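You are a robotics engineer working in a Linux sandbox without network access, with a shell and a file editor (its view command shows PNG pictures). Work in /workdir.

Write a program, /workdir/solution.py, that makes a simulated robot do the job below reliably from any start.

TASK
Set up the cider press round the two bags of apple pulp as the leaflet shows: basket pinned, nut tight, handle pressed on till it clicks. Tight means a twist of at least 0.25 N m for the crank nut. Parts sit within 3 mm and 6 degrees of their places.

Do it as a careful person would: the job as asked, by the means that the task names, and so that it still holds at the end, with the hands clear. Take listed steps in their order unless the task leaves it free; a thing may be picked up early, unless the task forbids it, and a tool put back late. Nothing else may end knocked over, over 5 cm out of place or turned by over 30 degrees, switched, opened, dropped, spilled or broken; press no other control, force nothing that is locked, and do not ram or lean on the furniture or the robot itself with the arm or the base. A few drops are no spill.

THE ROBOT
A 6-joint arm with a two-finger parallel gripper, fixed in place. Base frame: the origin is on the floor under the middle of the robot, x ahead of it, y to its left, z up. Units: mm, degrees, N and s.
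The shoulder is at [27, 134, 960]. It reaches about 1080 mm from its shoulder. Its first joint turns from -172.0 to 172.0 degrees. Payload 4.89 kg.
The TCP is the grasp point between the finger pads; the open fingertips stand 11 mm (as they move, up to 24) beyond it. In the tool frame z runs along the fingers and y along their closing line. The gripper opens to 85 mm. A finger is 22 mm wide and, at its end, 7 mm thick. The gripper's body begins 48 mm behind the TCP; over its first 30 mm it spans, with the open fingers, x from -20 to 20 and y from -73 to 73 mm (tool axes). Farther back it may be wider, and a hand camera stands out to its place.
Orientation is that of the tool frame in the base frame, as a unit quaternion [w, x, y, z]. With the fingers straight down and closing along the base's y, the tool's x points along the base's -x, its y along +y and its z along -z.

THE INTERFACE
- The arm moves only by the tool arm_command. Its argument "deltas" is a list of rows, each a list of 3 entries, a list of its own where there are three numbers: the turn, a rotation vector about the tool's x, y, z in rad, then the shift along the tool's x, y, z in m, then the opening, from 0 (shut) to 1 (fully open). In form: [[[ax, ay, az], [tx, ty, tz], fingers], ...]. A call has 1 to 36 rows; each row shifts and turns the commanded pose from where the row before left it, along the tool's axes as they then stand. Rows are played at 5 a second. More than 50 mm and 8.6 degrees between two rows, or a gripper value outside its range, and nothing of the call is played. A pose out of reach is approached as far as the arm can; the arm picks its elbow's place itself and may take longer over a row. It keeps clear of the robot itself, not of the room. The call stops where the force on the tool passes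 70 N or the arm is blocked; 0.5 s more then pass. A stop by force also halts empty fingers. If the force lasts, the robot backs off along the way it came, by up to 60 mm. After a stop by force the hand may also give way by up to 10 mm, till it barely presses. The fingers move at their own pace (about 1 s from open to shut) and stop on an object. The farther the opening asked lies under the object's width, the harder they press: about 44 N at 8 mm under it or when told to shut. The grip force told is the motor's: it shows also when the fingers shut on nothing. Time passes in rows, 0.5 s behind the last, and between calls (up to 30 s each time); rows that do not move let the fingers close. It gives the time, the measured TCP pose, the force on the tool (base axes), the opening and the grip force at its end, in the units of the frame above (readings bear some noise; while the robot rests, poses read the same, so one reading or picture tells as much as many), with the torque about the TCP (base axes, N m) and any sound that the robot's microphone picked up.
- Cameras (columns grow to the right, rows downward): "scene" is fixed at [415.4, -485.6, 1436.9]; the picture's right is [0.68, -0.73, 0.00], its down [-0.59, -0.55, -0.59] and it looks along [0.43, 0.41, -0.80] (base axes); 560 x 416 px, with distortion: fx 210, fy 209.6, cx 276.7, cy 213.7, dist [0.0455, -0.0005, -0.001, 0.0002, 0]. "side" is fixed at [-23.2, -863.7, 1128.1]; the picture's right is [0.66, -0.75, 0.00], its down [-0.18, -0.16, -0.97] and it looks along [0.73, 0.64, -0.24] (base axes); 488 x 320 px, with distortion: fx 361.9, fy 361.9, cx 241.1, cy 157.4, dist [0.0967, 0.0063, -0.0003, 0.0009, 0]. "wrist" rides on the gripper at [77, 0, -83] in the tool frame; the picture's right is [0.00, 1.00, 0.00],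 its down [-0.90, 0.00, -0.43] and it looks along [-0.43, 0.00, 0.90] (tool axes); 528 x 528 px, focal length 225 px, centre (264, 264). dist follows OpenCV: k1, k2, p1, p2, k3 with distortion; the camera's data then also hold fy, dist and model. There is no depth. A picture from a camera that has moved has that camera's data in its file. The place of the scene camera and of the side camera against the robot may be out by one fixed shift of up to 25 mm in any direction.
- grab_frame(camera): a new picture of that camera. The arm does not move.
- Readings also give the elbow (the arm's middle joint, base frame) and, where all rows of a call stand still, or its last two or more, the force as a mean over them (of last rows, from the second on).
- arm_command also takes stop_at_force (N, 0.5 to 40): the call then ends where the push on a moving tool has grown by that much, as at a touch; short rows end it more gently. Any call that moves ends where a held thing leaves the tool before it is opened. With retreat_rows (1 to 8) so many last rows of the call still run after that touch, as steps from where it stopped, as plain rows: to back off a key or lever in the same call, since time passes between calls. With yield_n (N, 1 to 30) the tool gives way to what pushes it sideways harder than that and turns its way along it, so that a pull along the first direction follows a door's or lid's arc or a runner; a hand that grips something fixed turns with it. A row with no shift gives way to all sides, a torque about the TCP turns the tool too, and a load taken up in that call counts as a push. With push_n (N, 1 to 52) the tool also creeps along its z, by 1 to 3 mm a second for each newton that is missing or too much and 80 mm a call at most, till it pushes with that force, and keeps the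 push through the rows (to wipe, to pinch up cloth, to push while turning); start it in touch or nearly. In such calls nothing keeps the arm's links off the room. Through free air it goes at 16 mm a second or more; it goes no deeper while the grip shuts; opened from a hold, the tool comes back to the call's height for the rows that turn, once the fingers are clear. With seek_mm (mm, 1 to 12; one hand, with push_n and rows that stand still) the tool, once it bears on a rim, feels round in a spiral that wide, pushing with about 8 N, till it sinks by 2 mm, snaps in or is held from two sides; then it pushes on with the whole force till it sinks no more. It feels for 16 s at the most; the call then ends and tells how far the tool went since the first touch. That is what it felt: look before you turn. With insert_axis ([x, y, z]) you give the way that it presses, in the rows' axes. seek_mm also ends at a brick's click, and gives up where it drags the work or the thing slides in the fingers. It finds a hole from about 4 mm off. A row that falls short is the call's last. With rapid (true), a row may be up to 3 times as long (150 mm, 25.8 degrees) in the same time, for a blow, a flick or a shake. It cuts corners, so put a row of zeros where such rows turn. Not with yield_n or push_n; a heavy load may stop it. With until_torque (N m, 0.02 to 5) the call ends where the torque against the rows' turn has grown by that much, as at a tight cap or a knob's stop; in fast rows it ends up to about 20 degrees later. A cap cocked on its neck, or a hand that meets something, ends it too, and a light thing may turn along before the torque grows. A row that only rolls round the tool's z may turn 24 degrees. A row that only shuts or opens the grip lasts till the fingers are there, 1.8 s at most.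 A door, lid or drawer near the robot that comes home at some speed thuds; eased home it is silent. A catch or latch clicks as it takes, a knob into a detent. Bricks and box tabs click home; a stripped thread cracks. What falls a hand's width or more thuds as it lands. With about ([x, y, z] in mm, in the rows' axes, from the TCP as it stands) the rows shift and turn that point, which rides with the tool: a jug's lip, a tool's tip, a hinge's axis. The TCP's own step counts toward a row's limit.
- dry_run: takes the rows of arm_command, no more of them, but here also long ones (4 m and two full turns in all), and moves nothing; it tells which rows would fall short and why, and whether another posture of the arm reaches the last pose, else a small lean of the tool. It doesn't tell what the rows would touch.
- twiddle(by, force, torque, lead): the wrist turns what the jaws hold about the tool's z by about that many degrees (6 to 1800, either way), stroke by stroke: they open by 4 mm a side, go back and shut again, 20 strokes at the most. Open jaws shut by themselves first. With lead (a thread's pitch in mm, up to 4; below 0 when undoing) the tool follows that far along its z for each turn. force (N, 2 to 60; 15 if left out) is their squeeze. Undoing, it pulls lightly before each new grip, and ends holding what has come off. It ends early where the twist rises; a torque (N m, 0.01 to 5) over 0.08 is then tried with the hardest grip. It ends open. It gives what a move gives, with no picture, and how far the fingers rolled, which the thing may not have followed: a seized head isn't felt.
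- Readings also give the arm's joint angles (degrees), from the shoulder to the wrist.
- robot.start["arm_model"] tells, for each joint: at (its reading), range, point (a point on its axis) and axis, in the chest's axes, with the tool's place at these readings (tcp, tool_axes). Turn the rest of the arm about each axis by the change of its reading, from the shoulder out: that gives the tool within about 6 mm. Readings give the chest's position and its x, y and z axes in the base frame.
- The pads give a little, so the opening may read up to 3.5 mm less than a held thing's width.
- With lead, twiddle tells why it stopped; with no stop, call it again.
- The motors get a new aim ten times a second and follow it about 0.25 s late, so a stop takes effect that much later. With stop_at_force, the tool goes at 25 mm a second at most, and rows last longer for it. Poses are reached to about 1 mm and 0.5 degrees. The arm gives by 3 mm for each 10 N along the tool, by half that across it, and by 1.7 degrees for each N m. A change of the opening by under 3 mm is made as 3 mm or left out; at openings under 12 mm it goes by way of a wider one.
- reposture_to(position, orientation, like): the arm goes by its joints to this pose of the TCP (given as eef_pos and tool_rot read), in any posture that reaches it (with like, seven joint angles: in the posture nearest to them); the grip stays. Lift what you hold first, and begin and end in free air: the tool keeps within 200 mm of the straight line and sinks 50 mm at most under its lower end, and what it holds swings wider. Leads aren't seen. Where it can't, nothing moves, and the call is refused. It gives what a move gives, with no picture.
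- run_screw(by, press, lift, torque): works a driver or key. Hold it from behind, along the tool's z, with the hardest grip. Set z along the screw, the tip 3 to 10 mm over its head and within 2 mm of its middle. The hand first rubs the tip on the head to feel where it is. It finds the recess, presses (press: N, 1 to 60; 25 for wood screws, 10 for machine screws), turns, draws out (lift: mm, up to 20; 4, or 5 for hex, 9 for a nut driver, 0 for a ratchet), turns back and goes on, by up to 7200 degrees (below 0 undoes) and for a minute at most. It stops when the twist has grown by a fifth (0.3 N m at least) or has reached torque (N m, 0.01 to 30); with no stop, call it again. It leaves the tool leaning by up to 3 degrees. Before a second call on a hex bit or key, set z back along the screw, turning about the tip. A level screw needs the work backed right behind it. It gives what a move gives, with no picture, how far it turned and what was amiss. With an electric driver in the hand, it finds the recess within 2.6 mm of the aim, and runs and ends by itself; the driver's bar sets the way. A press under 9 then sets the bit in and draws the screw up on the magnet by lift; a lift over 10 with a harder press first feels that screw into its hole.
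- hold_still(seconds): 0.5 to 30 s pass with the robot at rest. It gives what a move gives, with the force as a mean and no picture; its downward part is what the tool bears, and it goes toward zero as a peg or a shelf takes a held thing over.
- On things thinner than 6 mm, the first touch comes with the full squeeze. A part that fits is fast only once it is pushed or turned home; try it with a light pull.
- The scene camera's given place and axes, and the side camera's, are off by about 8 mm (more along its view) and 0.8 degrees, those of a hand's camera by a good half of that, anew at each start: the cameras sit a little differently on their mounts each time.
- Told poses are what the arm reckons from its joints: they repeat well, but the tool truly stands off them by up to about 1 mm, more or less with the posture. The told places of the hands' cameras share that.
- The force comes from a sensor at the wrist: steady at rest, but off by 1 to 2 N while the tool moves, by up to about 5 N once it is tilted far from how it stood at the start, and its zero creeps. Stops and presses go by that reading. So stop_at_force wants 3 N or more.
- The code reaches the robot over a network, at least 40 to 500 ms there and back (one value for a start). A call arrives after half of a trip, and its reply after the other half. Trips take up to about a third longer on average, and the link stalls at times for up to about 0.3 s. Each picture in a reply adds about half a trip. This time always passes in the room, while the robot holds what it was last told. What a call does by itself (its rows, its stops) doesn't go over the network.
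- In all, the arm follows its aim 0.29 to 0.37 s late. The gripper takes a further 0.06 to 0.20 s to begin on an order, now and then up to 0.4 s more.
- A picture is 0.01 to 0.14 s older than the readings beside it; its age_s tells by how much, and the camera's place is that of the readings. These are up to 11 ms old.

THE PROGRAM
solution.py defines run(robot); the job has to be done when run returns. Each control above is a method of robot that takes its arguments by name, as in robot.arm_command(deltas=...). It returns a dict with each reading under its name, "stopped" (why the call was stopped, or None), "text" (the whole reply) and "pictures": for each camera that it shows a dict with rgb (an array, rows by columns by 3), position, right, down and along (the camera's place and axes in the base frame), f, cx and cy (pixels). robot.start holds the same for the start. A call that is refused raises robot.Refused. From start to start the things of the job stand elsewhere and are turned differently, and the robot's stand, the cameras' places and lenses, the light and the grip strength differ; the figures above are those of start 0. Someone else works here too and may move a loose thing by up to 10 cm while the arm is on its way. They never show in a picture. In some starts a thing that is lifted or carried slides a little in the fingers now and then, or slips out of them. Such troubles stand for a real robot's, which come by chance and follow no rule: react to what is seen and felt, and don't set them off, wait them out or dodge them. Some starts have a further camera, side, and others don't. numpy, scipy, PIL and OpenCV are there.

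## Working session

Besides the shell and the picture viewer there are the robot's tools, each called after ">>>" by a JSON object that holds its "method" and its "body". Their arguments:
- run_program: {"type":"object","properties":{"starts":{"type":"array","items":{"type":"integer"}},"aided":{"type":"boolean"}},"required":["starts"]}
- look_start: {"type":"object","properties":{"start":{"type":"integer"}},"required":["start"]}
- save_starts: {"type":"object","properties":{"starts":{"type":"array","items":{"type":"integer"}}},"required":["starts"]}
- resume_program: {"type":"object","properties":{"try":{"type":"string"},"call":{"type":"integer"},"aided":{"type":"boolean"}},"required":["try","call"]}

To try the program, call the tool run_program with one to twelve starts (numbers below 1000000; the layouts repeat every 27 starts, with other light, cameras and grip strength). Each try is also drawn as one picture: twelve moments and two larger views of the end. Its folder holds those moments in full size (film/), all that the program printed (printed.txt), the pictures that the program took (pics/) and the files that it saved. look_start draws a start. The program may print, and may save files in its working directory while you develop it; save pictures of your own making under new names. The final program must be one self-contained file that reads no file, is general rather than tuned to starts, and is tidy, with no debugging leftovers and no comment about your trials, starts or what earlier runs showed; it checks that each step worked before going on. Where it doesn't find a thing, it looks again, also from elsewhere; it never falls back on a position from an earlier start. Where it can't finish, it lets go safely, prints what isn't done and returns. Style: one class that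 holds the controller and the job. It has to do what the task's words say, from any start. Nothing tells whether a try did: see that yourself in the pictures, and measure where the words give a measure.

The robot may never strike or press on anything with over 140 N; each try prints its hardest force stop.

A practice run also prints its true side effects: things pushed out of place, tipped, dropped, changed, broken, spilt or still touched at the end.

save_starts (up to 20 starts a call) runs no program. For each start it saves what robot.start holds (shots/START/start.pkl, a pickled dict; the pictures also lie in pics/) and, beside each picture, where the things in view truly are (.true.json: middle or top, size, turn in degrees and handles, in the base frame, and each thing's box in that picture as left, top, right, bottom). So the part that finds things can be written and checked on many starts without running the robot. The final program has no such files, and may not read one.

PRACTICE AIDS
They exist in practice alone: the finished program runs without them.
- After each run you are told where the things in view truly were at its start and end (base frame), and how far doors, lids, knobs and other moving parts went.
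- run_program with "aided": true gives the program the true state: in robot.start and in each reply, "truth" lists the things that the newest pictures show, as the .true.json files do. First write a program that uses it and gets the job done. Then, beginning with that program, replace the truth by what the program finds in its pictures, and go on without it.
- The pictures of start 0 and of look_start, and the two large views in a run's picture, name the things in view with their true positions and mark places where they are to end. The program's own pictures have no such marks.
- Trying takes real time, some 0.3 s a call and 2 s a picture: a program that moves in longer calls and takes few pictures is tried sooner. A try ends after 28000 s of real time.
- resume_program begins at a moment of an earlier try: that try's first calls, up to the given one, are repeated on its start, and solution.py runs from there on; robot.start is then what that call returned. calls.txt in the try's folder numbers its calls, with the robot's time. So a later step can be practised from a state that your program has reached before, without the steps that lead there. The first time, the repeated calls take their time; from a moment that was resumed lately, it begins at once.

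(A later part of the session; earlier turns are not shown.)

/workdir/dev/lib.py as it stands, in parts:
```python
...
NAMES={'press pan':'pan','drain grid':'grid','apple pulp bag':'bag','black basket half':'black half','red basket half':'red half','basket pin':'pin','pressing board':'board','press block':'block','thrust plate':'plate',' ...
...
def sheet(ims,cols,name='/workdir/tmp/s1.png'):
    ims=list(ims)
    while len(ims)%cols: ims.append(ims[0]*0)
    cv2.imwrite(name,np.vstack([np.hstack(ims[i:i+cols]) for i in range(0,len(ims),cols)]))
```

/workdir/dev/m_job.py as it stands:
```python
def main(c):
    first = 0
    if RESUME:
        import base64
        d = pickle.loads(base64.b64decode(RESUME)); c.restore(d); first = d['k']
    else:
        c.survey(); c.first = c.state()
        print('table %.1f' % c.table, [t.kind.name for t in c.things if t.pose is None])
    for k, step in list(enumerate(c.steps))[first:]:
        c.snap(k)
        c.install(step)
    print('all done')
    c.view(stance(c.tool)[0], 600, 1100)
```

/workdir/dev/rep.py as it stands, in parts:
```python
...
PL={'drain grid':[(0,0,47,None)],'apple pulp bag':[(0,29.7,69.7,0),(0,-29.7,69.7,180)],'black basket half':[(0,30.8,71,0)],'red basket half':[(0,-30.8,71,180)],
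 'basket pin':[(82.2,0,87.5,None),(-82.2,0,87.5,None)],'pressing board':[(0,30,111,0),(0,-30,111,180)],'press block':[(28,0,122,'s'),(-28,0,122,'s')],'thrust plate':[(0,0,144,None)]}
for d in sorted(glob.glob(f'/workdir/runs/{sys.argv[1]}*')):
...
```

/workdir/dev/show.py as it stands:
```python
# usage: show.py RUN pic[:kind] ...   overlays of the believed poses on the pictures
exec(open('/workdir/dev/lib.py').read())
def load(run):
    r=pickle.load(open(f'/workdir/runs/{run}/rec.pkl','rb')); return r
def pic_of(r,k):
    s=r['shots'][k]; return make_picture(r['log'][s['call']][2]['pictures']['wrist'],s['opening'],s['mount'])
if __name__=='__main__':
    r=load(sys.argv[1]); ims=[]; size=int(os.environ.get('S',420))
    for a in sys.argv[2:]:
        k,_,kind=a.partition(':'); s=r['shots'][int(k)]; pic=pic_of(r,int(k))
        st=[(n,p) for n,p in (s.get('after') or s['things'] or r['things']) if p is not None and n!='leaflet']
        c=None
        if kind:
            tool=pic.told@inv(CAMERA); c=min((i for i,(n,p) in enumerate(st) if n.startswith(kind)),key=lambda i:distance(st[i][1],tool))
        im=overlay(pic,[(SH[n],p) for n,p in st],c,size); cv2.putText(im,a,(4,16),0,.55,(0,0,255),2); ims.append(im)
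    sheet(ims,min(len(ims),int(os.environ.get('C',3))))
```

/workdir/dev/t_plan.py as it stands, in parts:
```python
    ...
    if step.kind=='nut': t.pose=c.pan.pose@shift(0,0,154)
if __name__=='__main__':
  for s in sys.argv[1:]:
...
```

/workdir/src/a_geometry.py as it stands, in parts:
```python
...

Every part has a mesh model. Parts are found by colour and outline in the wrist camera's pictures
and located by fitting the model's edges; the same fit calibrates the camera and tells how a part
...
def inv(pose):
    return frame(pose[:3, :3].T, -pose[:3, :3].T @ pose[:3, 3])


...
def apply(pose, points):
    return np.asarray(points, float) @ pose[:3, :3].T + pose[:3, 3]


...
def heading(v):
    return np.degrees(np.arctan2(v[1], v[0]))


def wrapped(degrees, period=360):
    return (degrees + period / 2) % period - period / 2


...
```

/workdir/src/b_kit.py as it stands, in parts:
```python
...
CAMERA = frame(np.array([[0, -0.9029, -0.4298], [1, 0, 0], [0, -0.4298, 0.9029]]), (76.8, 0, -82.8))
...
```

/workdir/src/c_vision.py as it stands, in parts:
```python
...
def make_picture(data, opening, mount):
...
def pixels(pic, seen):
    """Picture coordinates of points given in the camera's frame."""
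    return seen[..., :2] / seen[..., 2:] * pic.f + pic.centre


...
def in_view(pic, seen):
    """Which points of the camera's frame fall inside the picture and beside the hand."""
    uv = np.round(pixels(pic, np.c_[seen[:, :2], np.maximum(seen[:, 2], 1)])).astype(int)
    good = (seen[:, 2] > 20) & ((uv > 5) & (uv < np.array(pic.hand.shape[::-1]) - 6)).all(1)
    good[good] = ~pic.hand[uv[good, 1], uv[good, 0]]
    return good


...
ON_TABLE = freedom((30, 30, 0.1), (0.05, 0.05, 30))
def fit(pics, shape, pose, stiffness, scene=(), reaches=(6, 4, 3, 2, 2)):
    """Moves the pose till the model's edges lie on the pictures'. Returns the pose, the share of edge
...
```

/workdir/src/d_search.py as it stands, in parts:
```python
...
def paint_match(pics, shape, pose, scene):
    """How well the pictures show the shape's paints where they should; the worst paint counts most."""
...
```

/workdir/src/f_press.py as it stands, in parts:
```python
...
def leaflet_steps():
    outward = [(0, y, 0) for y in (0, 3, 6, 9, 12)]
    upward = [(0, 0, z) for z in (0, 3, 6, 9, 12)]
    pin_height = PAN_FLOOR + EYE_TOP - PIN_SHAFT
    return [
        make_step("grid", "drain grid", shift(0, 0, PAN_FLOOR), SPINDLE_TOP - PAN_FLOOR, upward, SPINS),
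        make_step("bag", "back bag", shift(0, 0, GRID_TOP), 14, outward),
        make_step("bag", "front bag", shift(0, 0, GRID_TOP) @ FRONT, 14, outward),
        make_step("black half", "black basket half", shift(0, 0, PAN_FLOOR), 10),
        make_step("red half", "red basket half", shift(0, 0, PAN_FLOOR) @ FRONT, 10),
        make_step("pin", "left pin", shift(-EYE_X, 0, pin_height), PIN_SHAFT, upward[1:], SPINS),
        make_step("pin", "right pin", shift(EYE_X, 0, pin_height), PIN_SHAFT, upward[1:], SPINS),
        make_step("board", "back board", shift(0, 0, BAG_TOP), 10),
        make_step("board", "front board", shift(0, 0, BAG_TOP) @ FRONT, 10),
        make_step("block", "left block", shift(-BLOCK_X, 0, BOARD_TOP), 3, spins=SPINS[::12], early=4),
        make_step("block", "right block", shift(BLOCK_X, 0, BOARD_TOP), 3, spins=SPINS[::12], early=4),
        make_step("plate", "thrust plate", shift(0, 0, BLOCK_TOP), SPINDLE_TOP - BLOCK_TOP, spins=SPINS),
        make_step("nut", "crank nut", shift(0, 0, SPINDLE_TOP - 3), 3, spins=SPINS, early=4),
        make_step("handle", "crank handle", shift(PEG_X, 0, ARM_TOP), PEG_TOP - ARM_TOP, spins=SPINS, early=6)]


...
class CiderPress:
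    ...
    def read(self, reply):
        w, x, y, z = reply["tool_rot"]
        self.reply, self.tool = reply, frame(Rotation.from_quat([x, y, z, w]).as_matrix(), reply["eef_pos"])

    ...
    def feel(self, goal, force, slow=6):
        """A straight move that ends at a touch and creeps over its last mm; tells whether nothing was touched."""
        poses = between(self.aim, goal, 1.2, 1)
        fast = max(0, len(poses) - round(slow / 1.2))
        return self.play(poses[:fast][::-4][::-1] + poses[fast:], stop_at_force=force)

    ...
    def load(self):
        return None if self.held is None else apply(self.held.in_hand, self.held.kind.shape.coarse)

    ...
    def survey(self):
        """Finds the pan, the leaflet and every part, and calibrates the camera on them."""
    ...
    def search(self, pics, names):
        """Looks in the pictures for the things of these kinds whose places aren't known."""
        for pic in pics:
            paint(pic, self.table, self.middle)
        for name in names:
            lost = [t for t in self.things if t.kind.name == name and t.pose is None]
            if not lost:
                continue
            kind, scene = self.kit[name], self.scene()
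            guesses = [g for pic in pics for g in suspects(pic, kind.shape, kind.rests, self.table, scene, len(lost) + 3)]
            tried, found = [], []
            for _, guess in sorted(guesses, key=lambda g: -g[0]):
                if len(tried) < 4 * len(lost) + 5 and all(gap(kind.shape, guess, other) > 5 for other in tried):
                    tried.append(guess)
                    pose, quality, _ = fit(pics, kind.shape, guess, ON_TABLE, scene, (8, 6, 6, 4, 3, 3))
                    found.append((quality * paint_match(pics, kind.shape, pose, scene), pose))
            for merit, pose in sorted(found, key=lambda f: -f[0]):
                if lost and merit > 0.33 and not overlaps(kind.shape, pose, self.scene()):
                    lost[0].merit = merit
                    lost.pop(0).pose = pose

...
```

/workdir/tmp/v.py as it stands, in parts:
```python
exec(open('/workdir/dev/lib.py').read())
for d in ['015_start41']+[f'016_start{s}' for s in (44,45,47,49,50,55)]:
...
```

```bash
cd /workdir && cat > dev/t_survey.py <<'E'
# replays the survey on recorded pictures; reports against the truth
exec(open('/workdir/dev/lib.py').read())
def NOTE(*a):
    if os.environ.get('V'): print(*a)
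class Replay(CiderPress):
    def __init__(s,r):
        super().__init__(SimpleNamespace(start=r['log'][0][2])); s.r=r; s.k=0; s.pics=[]
    def play(s,*a,**k): return True
    def travel(s,*a): pass
    def relocate(s,lost): pass
    def look(s):
        sh=s.r['shots'][min(s.k,len(s.r['shots'])-1)]; s.k+=1
        pic=make_picture(s.r['log'][sh['call']][2]['pictures']['wrist'],sh['opening'],s.mount); s.tool=pic.told@inv(CAMERA); s.pics.append(pic); return pic
def truths(r,n=45):
    th={}
    for _,_,o in r['log'][:n]:
        for t in o.get('truth') or []:
            if not any(k[0]==t['name'] and np.linalg.norm(np.subtract(k[1],t['centre']))<8 for k in th): th[t['name'],tuple(t['centre'])]=t
    return list(th.values())
def check(c,r):
    out=[]; T=truths(r)
    for t in c.things:
        if t.kind.name in('stand','leaflet'):
            if t.pose is None: out.append('no '+t.kind.name)
            continue
        if t.pose is None: out.append('MISSING '+t.kind.name); continue
        same=[x for x in T if NAMES[x['name']]==t.kind.name]
        if not same: continue
        x=min(same,key=lambda x:np.linalg.norm(apply(t.pose,t.kind.shape.middle)[:2]-x['centre'][:2]))
        d=np.linalg.norm(apply(t.pose,t.kind.shape.middle)[:2]-x['centre'][:2])
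        a=0 if t.kind.name in('grid','plate') else wrapped(heading(t.pose[:,2 if t.kind.name in('pin','handle') else 0])-x['yaw'],180 if t.kind.name=='block' else 360)
        if d>3 or abs(a)>6: out.append('WRONG %s %.0f %.0f m%.2f'%(t.kind.name,d,a,getattr(t,'merit',0)))
    return out
if __name__=='__main__':
  for d in sys.argv[1:]:
    r=pickle.load(open(f'/workdir/runs/{d}/rec.pkl','rb')); c=Replay(r); t0=time.time()
    c.survey(); m=sorted((t.merit,t.kind.name) for t in c.things if hasattr(t,'merit'))[:3]
    print(d,'table %.1f'%c.table,check(c,r),' '.join('%s %.2f'%(n,v) for v,n in m),'%.0fs'%(time.time()-t0),flush=True)
E
export OMP_NUM_THREADS=1 OPENBLAS_NUM_THREADS=1; (python3 dev/t_survey.py 016_start{47,50,42,43,44,45} > tmp/o1 2>&1 & python3 dev/t_survey.py 016_start{57,61,46,48,49,55} > tmp/o2 2>&1; wait); cat tmp/o1 tmp/o2
```

```text
016_start47 table 734.6 ['WRONG pan 25 -180 m0.00', 'WRONG handle 0 -180 m0.56', 'WRONG pin 0 -89 m0.62', 'WRONG pin 1 -91 m0.60'] black half 0.46 red half 0.47 handle 0.56 29s
Traceback (most recent call last):
  File "/workdir/dev/t_survey.py", line 38, in <module>
    print(d,'table %.1f'%c.table,check(c,r),' '.join('%s %.2f'%(n,v) for v,n in m),'%.0fs'%(time.time()-t0),flush=True)
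                                 ~~~~~^^^^^
  File "/workdir/dev/t_survey.py", line 27, in check
    same=[x for x in T if NAMES[x['name']]==t.kind.name]
                          ~~~~~^^^^^^^^^^^
KeyError: 'potted sage'
016_start57 table 734.3 ['WRONG handle 1 -180 m0.54', 'WRONG pin 406 78 m0.61', 'WRONG pin 1 -88 m0.52'] plate 0.41 black half 0.45 red half 0.45 25s
016_start61 table 735.0 ['MISSING grid', 'WRONG handle 0 180 m0.66', 'WRONG pin 1 -88 m0.62', 'WRONG pin 1 -87 m0.62'] red half 0.52 bag 0.54 bag 0.55 24s
016_start46 table 734.7 ['WRONG handle 1 180 m0.61', 'WRONG pin 1 -92 m0.62', 'WRONG pin 1 -88 m0.56'] red half 0.38 black half 0.48 plate 0.54 28s
016_start48 table 734.6 ['WRONG handle 1 -180 m0.53', 'WRONG pin 1 -90 m0.43', 'WRONG pin 0 -85 m0.38'] grid 0.34 pin 0.38 red half 0.42 26s
016_start49 table 734.7 ['WRONG handle 2 -180 m0.54', 'WRONG pin 2 -90 m0.55', 'WRONG pin 1 -90 m0.54'] red half 0.47 black half 0.48 block 0.53 24s
016_start55 table 734.7 ['WRONG handle 0 -180 m0.51', 'WRONG pin 1 -90 m0.53', 'WRONG pin 1 -87 m0.50'] grid 0.40 red half 0.42 pin 0.50 24s
```

```bash
cd /workdir && sed -i "s/same=\[x for x in T if NAMES\[x\['name'\]\]==t.kind.name\]/same=[x for x in T if NAMES.get(x['name'])==t.kind.name]/; s/-x\['yaw'\],180 if/-x['yaw']+{'pin':90,'handle':180}.get(t.kind.name,0),180 if/" dev/t_survey.py && cat > tmp/v.py <<'E'
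__name__='x'; exec(open('/workdir/dev/t_survey.py').read())
ims=[]
for d,name in (('016_start61','drain grid'),('016_start50','red basket half'),('016_start57','basket pin')):
    r=pickle.load(open(f'/workdir/runs/{d}/rec.pkl','rb')); T=[t for t in truths(r) if t['name']==name]; print(d,[t['centre'] for t in T],[p[:3,3] for n,p in r['survey'] if n==NAMES[name] and p is not None])
    pts=[T[0]['centre']] if 'pin' not in name else [t['centre'] for t in T]+[(1213,-85,742)]
    for p in pts:
      best=[]
      for k,sh in enumerate(r['shots'][:16]):
        pic=make_picture(r['log'][sh['call']][2]['pictures']['wrist'],sh['opening'],r['mount']); s=apply(pic.view,[p])
        if in_view(pic,s)[0]: best.append((np.linalg.norm(s),k,pic,pixels(pic,s)[0]))
      print(p,[(k,int(a)) for a,k,_,_ in sorted(best,key=lambda b:b[0])])
      for _,k,pic,uv in sorted(best,key=lambda b:b[0])[:4 if 'pin' not in name else 2 if p[0]<1200 else 4]:
        h=90 if 'pin' not in name else 40
        im=cv2.resize(cv2.getRectSubPix(pic.soft[:,:,::-1].astype(np.uint8).copy(),(2*h,2*h),tuple(map(float,uv))),(240,240),interpolation=cv2.INTER_CUBIC)[::-1,::-1].copy(); cv2.putText(im,f'{d[-2:]} {k}',(4,16),0,.55,(0,0,255),2); ims.append(im)
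sheet(ims,4)
E
python3 tmp/v.py
```

```text
016_start61 [[895.0, 414.0, 746.0]] []
[895.0, 414.0, 746.0] [(12, 273), (14, 384), (13, 427), (15, 445), (6, 469), (7, 471), (8, 557), (3, 565), (2, 654), (4, 656), (9, 703)]
016_start50 [[728.0, 164.0, 770.0]] []
[728.0, 164.0, 770.0] [(13, 371), (6, 393), (15, 412), (5, 445), (7, 448), (3, 518), (8, 533), (2, 599), (9, 658)]
016_start57 [[817.0, 30.0, 743.0], [691.0, 138.0, 743.0]] [array([1213.47,  -84.86,  741.74]), array([682.07, 121.3 , 741.76])]
[817.0, 30.0, 743.0] [(14, 356), (12, 389), (13, 422), (10, 431), (9, 449), (11, 524), (1, 524), (8, 529), (3, 537), (2, 581), (4, 614), (0, 662), (7, 664)]
[691.0, 138.0, 743.0] [(10, 413), (9, 426), (11, 448), (12, 476), (13, 479), (2, 487), (3, 487), (1, 500), (0, 557), (4, 596)]
(1213, -85, 742) [(10, 667), (9, 744), (1, 790), (8, 793), (7, 828)]
```

View /workdir/tmp/s1.png

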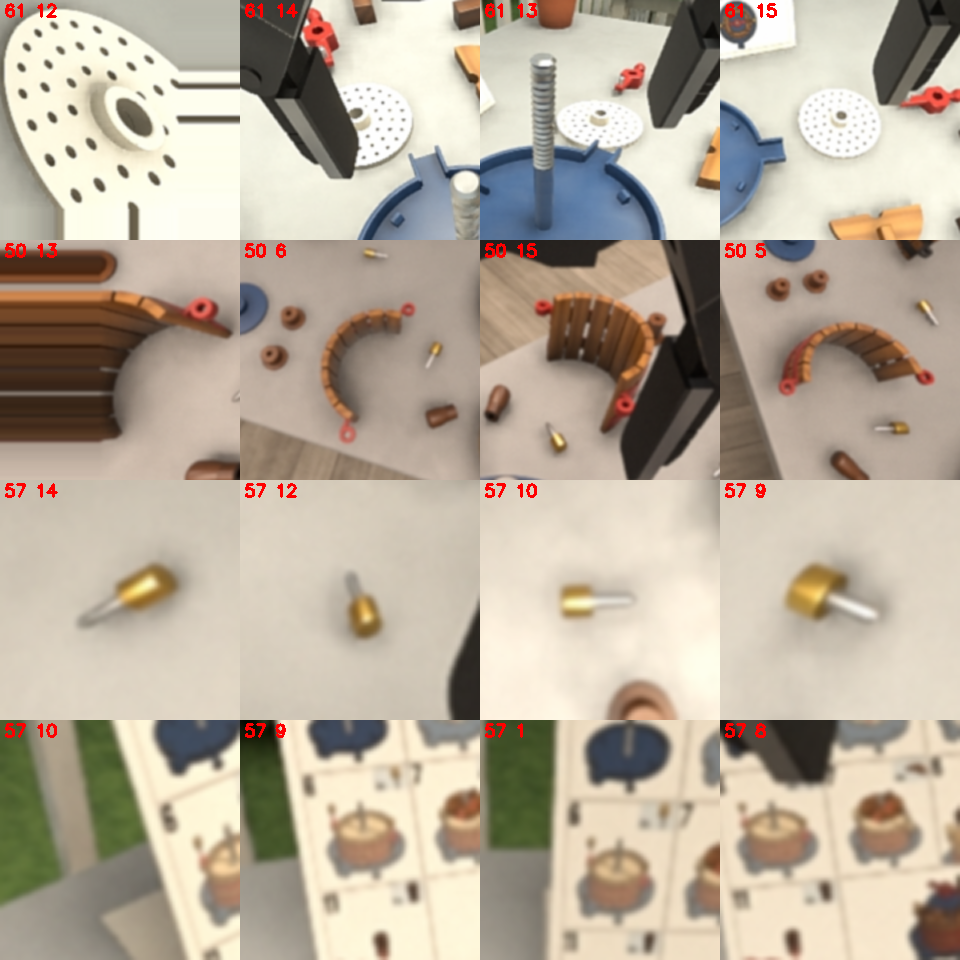

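```bash
cd /workdir && python3 - <<'E'
import re
s=open('src/f_press.py').read()
s=s.replace("""                    pose, quality, _ = fit(pics, kind.shape, guess, ON_TABLE, scene, (8, 6, 6, 4, 3, 3))
""","""                    pose, quality, count = fit(pics, kind.shape, guess, ON_TABLE, scene, (8, 6, 6, 4, 3, 3))
                    NOTE("cand", name, pose[:2, 3].round(), "q %.2f p %.2f n %.2f" % (quality, paint_match(pics, kind.shape, pose, scene), count / len(kind.shape.points)))
""")
open('src/f_press.py','w').write(s)
E
export OMP_NUM_THREADS=1; (V=1 python3 dev/t_survey.py 016_start{61,48} > tmp/o1 2>&1 & V=1 python3 dev/t_survey.py 016_start{50,57} > tmp/o2 2>&1; wait); cat tmp/o1 tmp/o2 | awk '{k=$2 $3; if ($1!="cand") print; else { for(i=1;i<=NF;i++) if($i=="q") q=$(i+1); for(i=1;i<=NF;i++) if($i=="p") p=$(i+1); if (($2=="grid"||$2=="red"||$2=="black"||$2=="pin") && q>0.33) print}}' | sort -s -u -k1,20 | cut -c1-110 | head -70
```

```text
016_start48 table 734.6 [] grid 0.34 pin 0.38 red half 0.42 25s
016_start50 table 735.0 ['MISSING red half'] black half 0.41 pin 0.43 pin 0.44 26s
016_start57 table 734.3 ['WRONG pin 406 168 m0.61'] plate 0.41 black half 0.45 red half 0.45 25s
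016_start61 table 735.0 ['MISSING grid'] red half 0.52 bag 0.54 bag 0.55 23s
cand black half [1017.   77.] q 0.34 p 0.68 n 1.28
cand black half [1018.   76.] q 0.40 p 0.76 n 1.27
cand black half [1018.   77.] q 0.52 p 0.79 n 1.28
cand black half [396. 902.] q 0.53 p 0.78 n 1.99
cand black half [396. 902.] q 0.57 p 0.78 n 1.97
cand black half [445. 619.] q 0.41 p 0.29 n 2.45
cand black half [445. 620.] q 0.52 p 0.28 n 2.43
cand black half [446. 619.] q 0.45 p 0.26 n 2.47
cand black half [486. 555.] q 0.53 p 0.16 n 1.69
cand black half [486. 555.] q 0.63 p 0.17 n 1.62
cand black half [556. -49.] q 0.46 p 0.19 n 1.84
cand black half [556. -49.] q 0.55 p 0.22 n 1.73
cand black half [628. 741.] q 0.53 p 0.60 n 2.33
cand black half [628. 741.] q 0.59 p 0.71 n 2.34
cand black half [628. 741.] q 0.59 p 0.75 n 2.31
cand black half [628. 741.] q 0.72 p 0.82 n 2.35
cand black half [704. 146.] q 0.48 p 0.30 n 2.27
cand black half [705. 146.] q 0.42 p 0.30 n 2.23
cand black half [705. 146.] q 0.42 p 0.36 n 2.30
cand black half [705. 146.] q 0.46 p 0.31 n 2.27
cand black half [705. 146.] q 0.49 p 0.31 n 2.27
cand black half [705. 146.] q 0.51 p 0.30 n 2.28
cand black half [882. 214.] q 0.60 p 0.74 n 1.50
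cand black half [883. 214.] q 0.47 p 0.77 n 1.45
cand black half [883. 214.] q 0.48 p 0.64 n 1.56
cand grid [ 597. -315.] q 0.68 p 0.80 n 2.28
cand grid [ 597. -315.] q 0.68 p 0.81 n 2.28
cand grid [ 850. -375.] q 0.69 p 0.76 n 2.17
cand grid [ 850. -376.] q 0.69 p 0.76 n 2.18
cand grid [791. 461.] q 0.70 p 0.48 n 2.29
cand grid [896. 415.] q 0.78 p 0.40 n 2.16
cand grid [896. 415.] q 0.78 p 0.40 n 2.17
cand grid [897. 415.] q 0.76 p 0.40 n 2.16
cand grid [897. 415.] q 0.76 p 0.41 n 2.17
cand pin [  76. 1172.] q 0.36 p 0.54 n 0.31
cand pin [ 304. 1209.] q 0.35 p 0.25 n 0.49
cand pin [ 345. 1209.] q 0.44 p 0.71 n 0.38
cand pin [ 732. 1152.] q 0.42 p 0.57 n 0.36
cand pin [1017. -927.] q 0.35 p 0.51 n 0.50
cand pin [1022. -912.] q 0.35 p 0.41 n 0.50
cand pin [1207.  -85.] q 0.70 p 0.85 n 0.08
cand pin [1210.  -86.] q 0.71 p 0.87 n 0.08
cand pin [1348.  163.] q 0.42 p 0.35 n 0.49
cand pin [1371.  137.] q 0.47 p 0.50 n 0.43
cand pin [182. 728.] q 0.71 p 0.60 n 0.69
cand pin [182. 728.] q 0.72 p 0.60 n 0.69
cand pin [295. 577.] q 0.45 p 0.61 n 1.09
cand pin [297. 577.] q 0.46 p 0.59 n 1.09
cand pin [298. 577.] q 0.46 p 0.59 n 1.09
cand pin [308. 517.] q 0.63 p 0.60 n 1.17
cand pin [308. 551.] q 0.80 p 0.77 n 0.73
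cand pin [309. 554.] q 0.76 p 0.78 n 0.76
cand pin [311. 517.] q 0.62 p 0.61 n 1.19
cand pin [313. 518.] q 0.63 p 0.61 n 1.19
cand pin [513. 382.] q 0.79 p 0.79 n 0.92
cand pin [515. 385.] q 0.77 p 0.80 n 0.92
cand pin [564. 348.] q 0.64 p 0.76 n 0.87
cand pin [679.  89.] q 0.55 p 0.65 n 1.64
cand pin [681. 123.] q 0.70 p 0.70 n 1.19
cand pin [682.  91.] q 0.65 p 0.65 n 1.60
cand pin [682. 122.] q 0.71 p 0.72 n 1.18
cand pin [683.  92.] q 0.66 p 0.66 n 1.56
cand pin [712. 175.] q 0.51 p 0.65 n 1.02
cand pin [806.  47.] q 0.60 p 0.57 n 1.55
cand pin [810.  48.] q 0.65 p 0.56 n 1.56
cand pin [812.  49.] q 0.70 p 0.56 n 1.55
```

```bash
cd /workdir && awk '$1>=164 && $1<=262' runs/016_start50/log.txt | grep -v "  pic\|  arm\| pan 0\|confirm" | cut -c1-130 | head -60; awk '$1>=224 && $1<=245' runs/016_start50/log.txt | grep  "  pic" | tr '\n' ';'
```

```text
169 366.8 at grasp 0.48 140 [ 0.1 -0.2 -0. ] 0.5 tool off [-0.5  1.2  0.6]
170 369.2 width 14.8 14.7
172 370.9 in hand 0.45 (0.38; 2) 89 [-0.8 -0.7  1.1] [ 0.4  1.5 -1. ]
172 370.9 no landing
173 373.2 landing [0. 0. 0.]
175 376.2 in hand 0.48 (0.46; 2) 89 [-0.5 -0.2  0.7] [ 0.   0.7 -0.1]
177 380.4 lowered [0 0] [ 0.9  0.4 -1. ]
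181 388.1 ===== left pin cost 4.3 lean 25 [-22.   -0.   36.1] False
187 397.9 at grasp 0.54 140 [ 0.1  0.3 -0. ] 0.1 tool off [-0.4  1.3 -0.1]
188 400.3 width 14.8 14.7
190 402.0 in hand 0.48 (0.41; 17) 86 [-2.8  0.4  3.7] [-0.2 -4.2  0.4]
190 402.0 put back
190 402.0 landing [0. 0. 0.]
192 404.0 in hand 0.54 (0.54; 2) 92 [-0.1  0.1 -0.1] [-0.1  3.2  0.2]
194 408.4 lowered [0 0] [ 0.2  0.9 -1.3]
198 415.9 ===== left pin cost 4.4 lean 25 [-23.4  -0.2  35. ] False
204 426.0 at grasp 0.60 140 [ 0.3 -0.1 -0. ] 0.1 tool off [-0.1  0.5  0.8]
205 428.4 width 14.8 14.7
207 430.1 in hand 0.45 (0.40; 17) 89 [ 0.9  0.1 -0.6] [-0.1  6.   0.2]
207 430.1 no landing
208 432.5 landing [0. 0. 0.]
210 434.2 in hand 0.44 (0.44; 2) 89 [-0.5  0.3  0.2] [-0.1 -1.7  0.3]
212 438.4 lowered [0 0] [-0.6  0.6 -1.3]
216 446.4 ===== left pin cost 4.3 lean 25 [-22.3  -0.   35.9] False
222 456.6 at grasp 0.55 140 [ 0.3  0.1 -0. ] 0.2 tool off [0.4 0.5 0.7]
223 458.8 width 14.8 14.7
225 460.4 in hand 0.49 (0.43; 2) 91 [-1.   0.4  0.7] [-0.1  0.9  0.2]
225 460.4 landing [0. 0. 3.]
227 466.6 in hand 0.40 (0.35; 17) 84 [ 2.3 -0.1  0. ] [  0.1 -10.3  -0.2]
229 470.7 lowered [0 0] [-0.2  1.2 20.1]
231 472.1 in hand 0.41 (0.35; 2) 83 [-0.8  0.2 -0. ] [-0.4  3.2  0.4]
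233 475.8 lowered [0 0] [-0.5 -0.6 21.1]
235 477.2 in hand 0.44 (0.43; 2) 84 [0.1 0.1 0.1] [-0.1  0.3  0.1]
237 480.9 lowered [1.3 0. ] [ 0.   0.4 20.5]
239 482.3 in hand 0.49 (0.49; 2) 84 [-0.7  0.   0.2] [-0.1  1.9  0. ]
241 485.9 lowered [-1.3  0. ] [ 0.5 -0.3 21.4]
243 487.4 in hand 0.48 (0.47; 2) 84 [-0.2  0.2  0.2] [ 0.2 -0.4 -0.4]
245 491.4 lowered [0.  1.3] [-0.4  0.5 12.7]
247 492.8 in hand 0.48 (0.48; 2) 71 [-0.1 -0.   0.1] [-0.  -0.5  0.1]
249 496.8 lowered [-0.  -1.3] [0.4 1.3 3.8]
251 498.2 in hand 0.48 (0.34; 17) 48 [1.9 0.1 0.1] [ -0.2 -19.5   0.2]
254 503.7 lowered [0.9 0.9] [-0.1 -0.3  0.9]
259 511.6 misfit left pin 0.30 0.13 74 [-0.8  0.2  3. ] [-0.  -0.  30.2]
261 518.4 pressed [-0.2  0.2 -4.3]
225 460.4     pic 70;227 466.6     pic 71;231 472.1     pic 72;235 477.2     pic 73;239 482.3     pic 74;243 487.4     pic 75;
```

```bash
cd /workdir && S=300 C=4 python3 dev/show.py 016_start50 69:pin 70:pin 71:pin 72:pin 75:pin 77:pin 78:pin 79:pin; awk '$1>=225 && $1<=262' runs/016_start50/log.txt | grep "  arm" | cut -c1-130 | sed 's/stop_at_force/saf/' | awk 'NR<=5 || NR>=18'
```

```text
226 466.6     arm 23  735.6 -24.6 872.3 F -5.1 -1.5 3.7 T 0.62 o 14.7 30.2 q7 130.8 
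228 468.9     arm 3  735.5 -26.0 873.2 F -4.3 -1.7 3.1 T 0.47 o 14.7 30.2 q7 119.1 
229 470.7     arm 9 {'saf': 5} 735.9 -25.9 864.5 F -4.5 -1.8 3.2 T 0.49 o 14.7 30.2 q7 119.1 row 5: the force on the too
230 472.1     arm 2  735.1 -26.1 869.0 F -4.5 -1.7 2.9 T 0.46 o 14.7 30.1 q7 119.1 
232 474.1     arm 2  735.4 -26.1 869.2 F -4.6 -1.7 3.3 T 0.51 o 14.7 30.4 q7 121.4 
249 496.8     arm 6 {'saf': 5} 736.5 -24.7 845.8 F -2.8 -0.2 3.9 T 0.56 o 14.7 30.7 q7 123.2 row 5: the force on the too
250 498.2     arm 2  736.2 -26.3 850.7 F -4.3 -0.8 3.0 T 0.55 o 14.7 30.4 q7 123.1 
252 500.8     arm 4  734.7 -30.5 850.7 F -3.3 -1.2 2.6 T 0.27 o 14.7 30.2 q7 108.0 
253 502.3     arm 2  735.2 -29.0 849.6 F -2.8 -1.9 2.7 T 0.22 o 14.7 30.5 q7 107.7 
254 503.7     arm 2 {'saf': 5} 735.4 -28.9 849.1 F -3.6 -1.4 7.3 T 0.24 o 14.7 30.5 q7 107.9 
255 505.6     arm 1  735.4 -28.9 849.2 F -2.9 -1.5 2.8 T 0.25 o 20.6 0.1 q7 107.8 
256 507.6     arm 5  735.6 -28.8 866.9 F -3.2 -1.3 2.8 T 0.26 o 20.6 0.1 q7 107.8 
257 509.3     arm 3  735.3 -28.7 891.7 F -3.4 -1.3 2.2 T 0.29 o 20.6 0.1 q7 107.8 
258 511.6     arm 1  735.3 -28.8 891.5 F -3.3 -1.3 2.5 T 0.29 o 84.7 0.0 q7 108.0 
260 514.9     arm 8  730.9 -45.4 891.2 F 0.4 0.0 1.2 T 0.01 o 0.0 26.8 q7 59.7 
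261 518.4     arm 12 {'saf': 4} 730.9 -45.4 861.7 F 0.1 0.2 1.3 T 0.01 o 0.0 26.2 q7 59.7 
262 520.2     arm 4  731.4 -46.0 911.0 F 0.3 -0.4 0.8 T 0.01 o 0.0 25.9 q7 59.6 
```

View /workdir/tmp/s1.png

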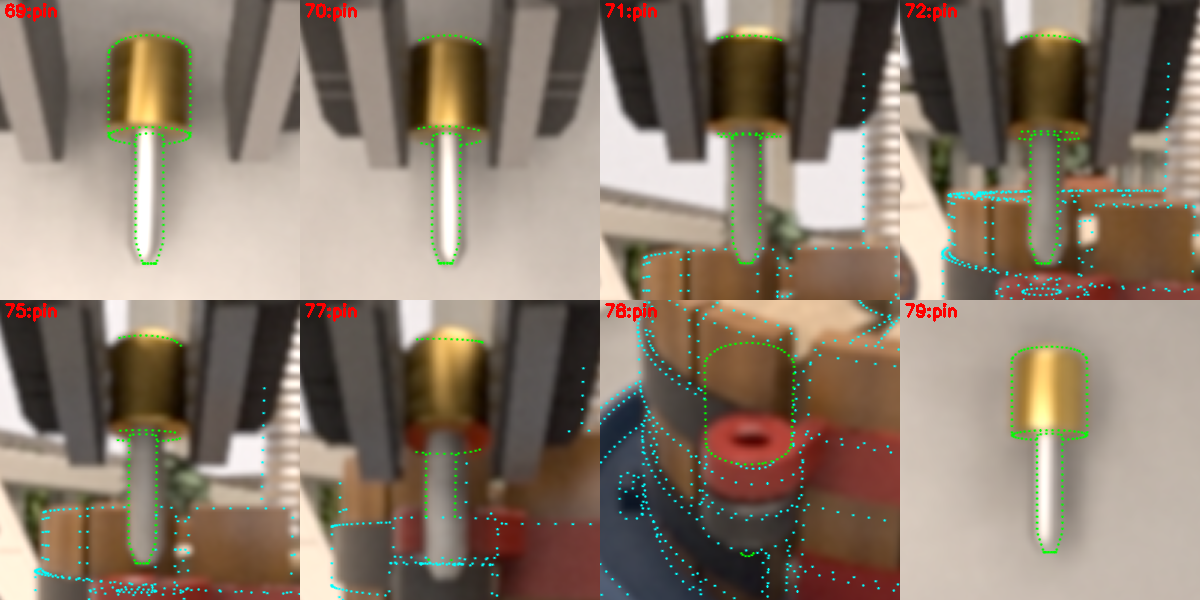

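```bash
cd /workdir && for d in runs/016_start* runs/010_start4*; do awk -v d=${d#runs/} '/=====/{if(l)print d, l, r; l=""; r=""} /===== .*(pin|handle)/{l=$4" "$5" lean "$9" "$10 $11" "$12" "$13} l&&/in hand/{s=$0; sub(/.*\] \[/,"",s); gsub(/\]/,"",s); split(s,a," "); r=r" sw"a[2]} l&&/lowered/{s=$NF; sub(/\]/,"",s); if(s=="")s=$(NF-1); r=r" L"s} l&&/misfit/{r=r" m"$7} l&&/pressed/{r=r" P"$NF} END{if(l)print d,l,r}' $d/log.txt; done | cut -c7-170
```

```text
art43 left pin lean 60 [-15.8-0. 43.9] False  sw1.4 sw-0.3 L-1.5 m0.61
art44 left pin lean 50 [-18.30. 44.8] False  sw1.9 sw-0.2 L-0.7 m0.50
art44 right pin lean 45 [-19.2-0. 41.2] False  sw0.5 sw0.5 L-1. m0.55
art44 crank handle lean 35 [-16.-0. 37.9] False  sw-0.5 sw-0.4 L2.6 m0.51 P0.4]
art45 left pin lean 40 [-20.-0. 42.5] False  sw-0.1 sw-0.3 L-0.5 m0.25
art45 right pin lean 25 [-21.0. 37.] False  sw6.6 sw-0.5 L-0.1
art45 right pin lean 45 [-19.3-0.1 43.8] False  sw4.7 sw-1.5 L-0.9 m0.66
art45 crank handle lean 35 [-16.0. 37.9] False  sw-1.3 sw-0.4 L2.2 m0.49 P0.7]
art47 left pin lean 60 [-15.80. 43.9] False  sw0.8 sw1. L-0.2 m0.57
art47 right pin lean 35 [-20.50. 38.9] False  sw-0.9 sw7.2 L20.8 sw-1. L21.2 sw-0.5 L21.1 sw-0.4 L21.1 sw0.1 L21. sw-0.4 L0.8 m0.20
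art47 crank handle lean 35 [-16.-0. 37.9] False  sw-1.3 sw-0.3 L1. m0.47 P0.5]
art49 left pin lean 60 [-15.9-0. 43.9] False  sw1.5 sw0.4 L0.4 m0.54
art49 right pin lean 25 [-21.-0. 37.] False  sw-1.2 sw0.6 L-1.5 m0.14
art49 crank handle lean 30 [-16.4-0. 37.7] False  sw-0.8 sw0.1 L1.4 m0.55 P0.3]
art50 left pin lean 25 [-21.0. 37.] False  sw1.5 sw0.7 L-1.
art50 left pin lean 25 [-22.-0. 36.1] False  sw-4.2 sw3.2 L-1.3
art50 left pin lean 25 [-23.4-0.2 35. ]  sw6. sw-1.7 L-1.3
art50 left pin lean 25 [-22.3-0. 35.9] False  sw0.9 sw-10.3 L20.1 sw3.2 L21.1 sw0.3 L20.5 sw1.9 L21.4 sw-0.4 L12.7 sw-0.5 L3.8 sw-19.5 L0.9 m0.13 P-4.3]
art50 right pin lean 25 [-21.-0. 37.] False  sw1.6 sw0.7 L-1.3
art50 right pin lean 25 [-22.30.1 35.8] False  sw0.7 sw-0.5 L-1.3 m0.38
art50 crank handle lean 35 [-16.-0. 37.9] False  sw-0.7 sw-1. L10.4 sw-0.8 L2.6 m0.58 P0.6]
art55 left pin lean 50 [-18.30. 44.8] False  sw-0.1 sw-0.3 L-1.6
art55 left pin lean 60 [-17.4-0.1 44.8] False  sw-8.5
art55 left pin lean 50 [-16.-0. 44.7] False 
art55 left pin lean 50 [-18.30. 44.8] False  sw2.1 sw0.6 L-1.7 m0.59
art55 right pin lean 40 [-20.-0. 40.] False  sw-0.5 sw1.5 L0.1 m0.56
art55 crank handle lean 35 [-16.0. 37.9] False  sw-0. sw0.1 L3.8 m0.45 P0.9]
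art57 left pin lean 50 [-18.30. 44.8] False  sw1.4 sw1.3 L-1.3 m0.55
art61 left pin lean 60 [-15.9-0. 43.9] False  sw6. sw-0.4 L16.8 sw1.6 L15.4 sw0.4 L15.8 sw0.8 L-1.2 m0.51
art40 left pin lean 60 [-15.9-0. 43.9] False  sw0.6 sw1.6 L-0.1 m72
art40 right pin lean 25 [-21.-0. 39.5] False  sw-0.9 sw-1.2 L-0.6 m64
art41 left pin lean 40 [-20.-0. 42.5] False  sw-0. sw-0.3 L-0.8 m64
art41 right pin lean 60 [-15.9-0. 43.9] False  sw1.8 sw-0.1 L-1.1 m70
```

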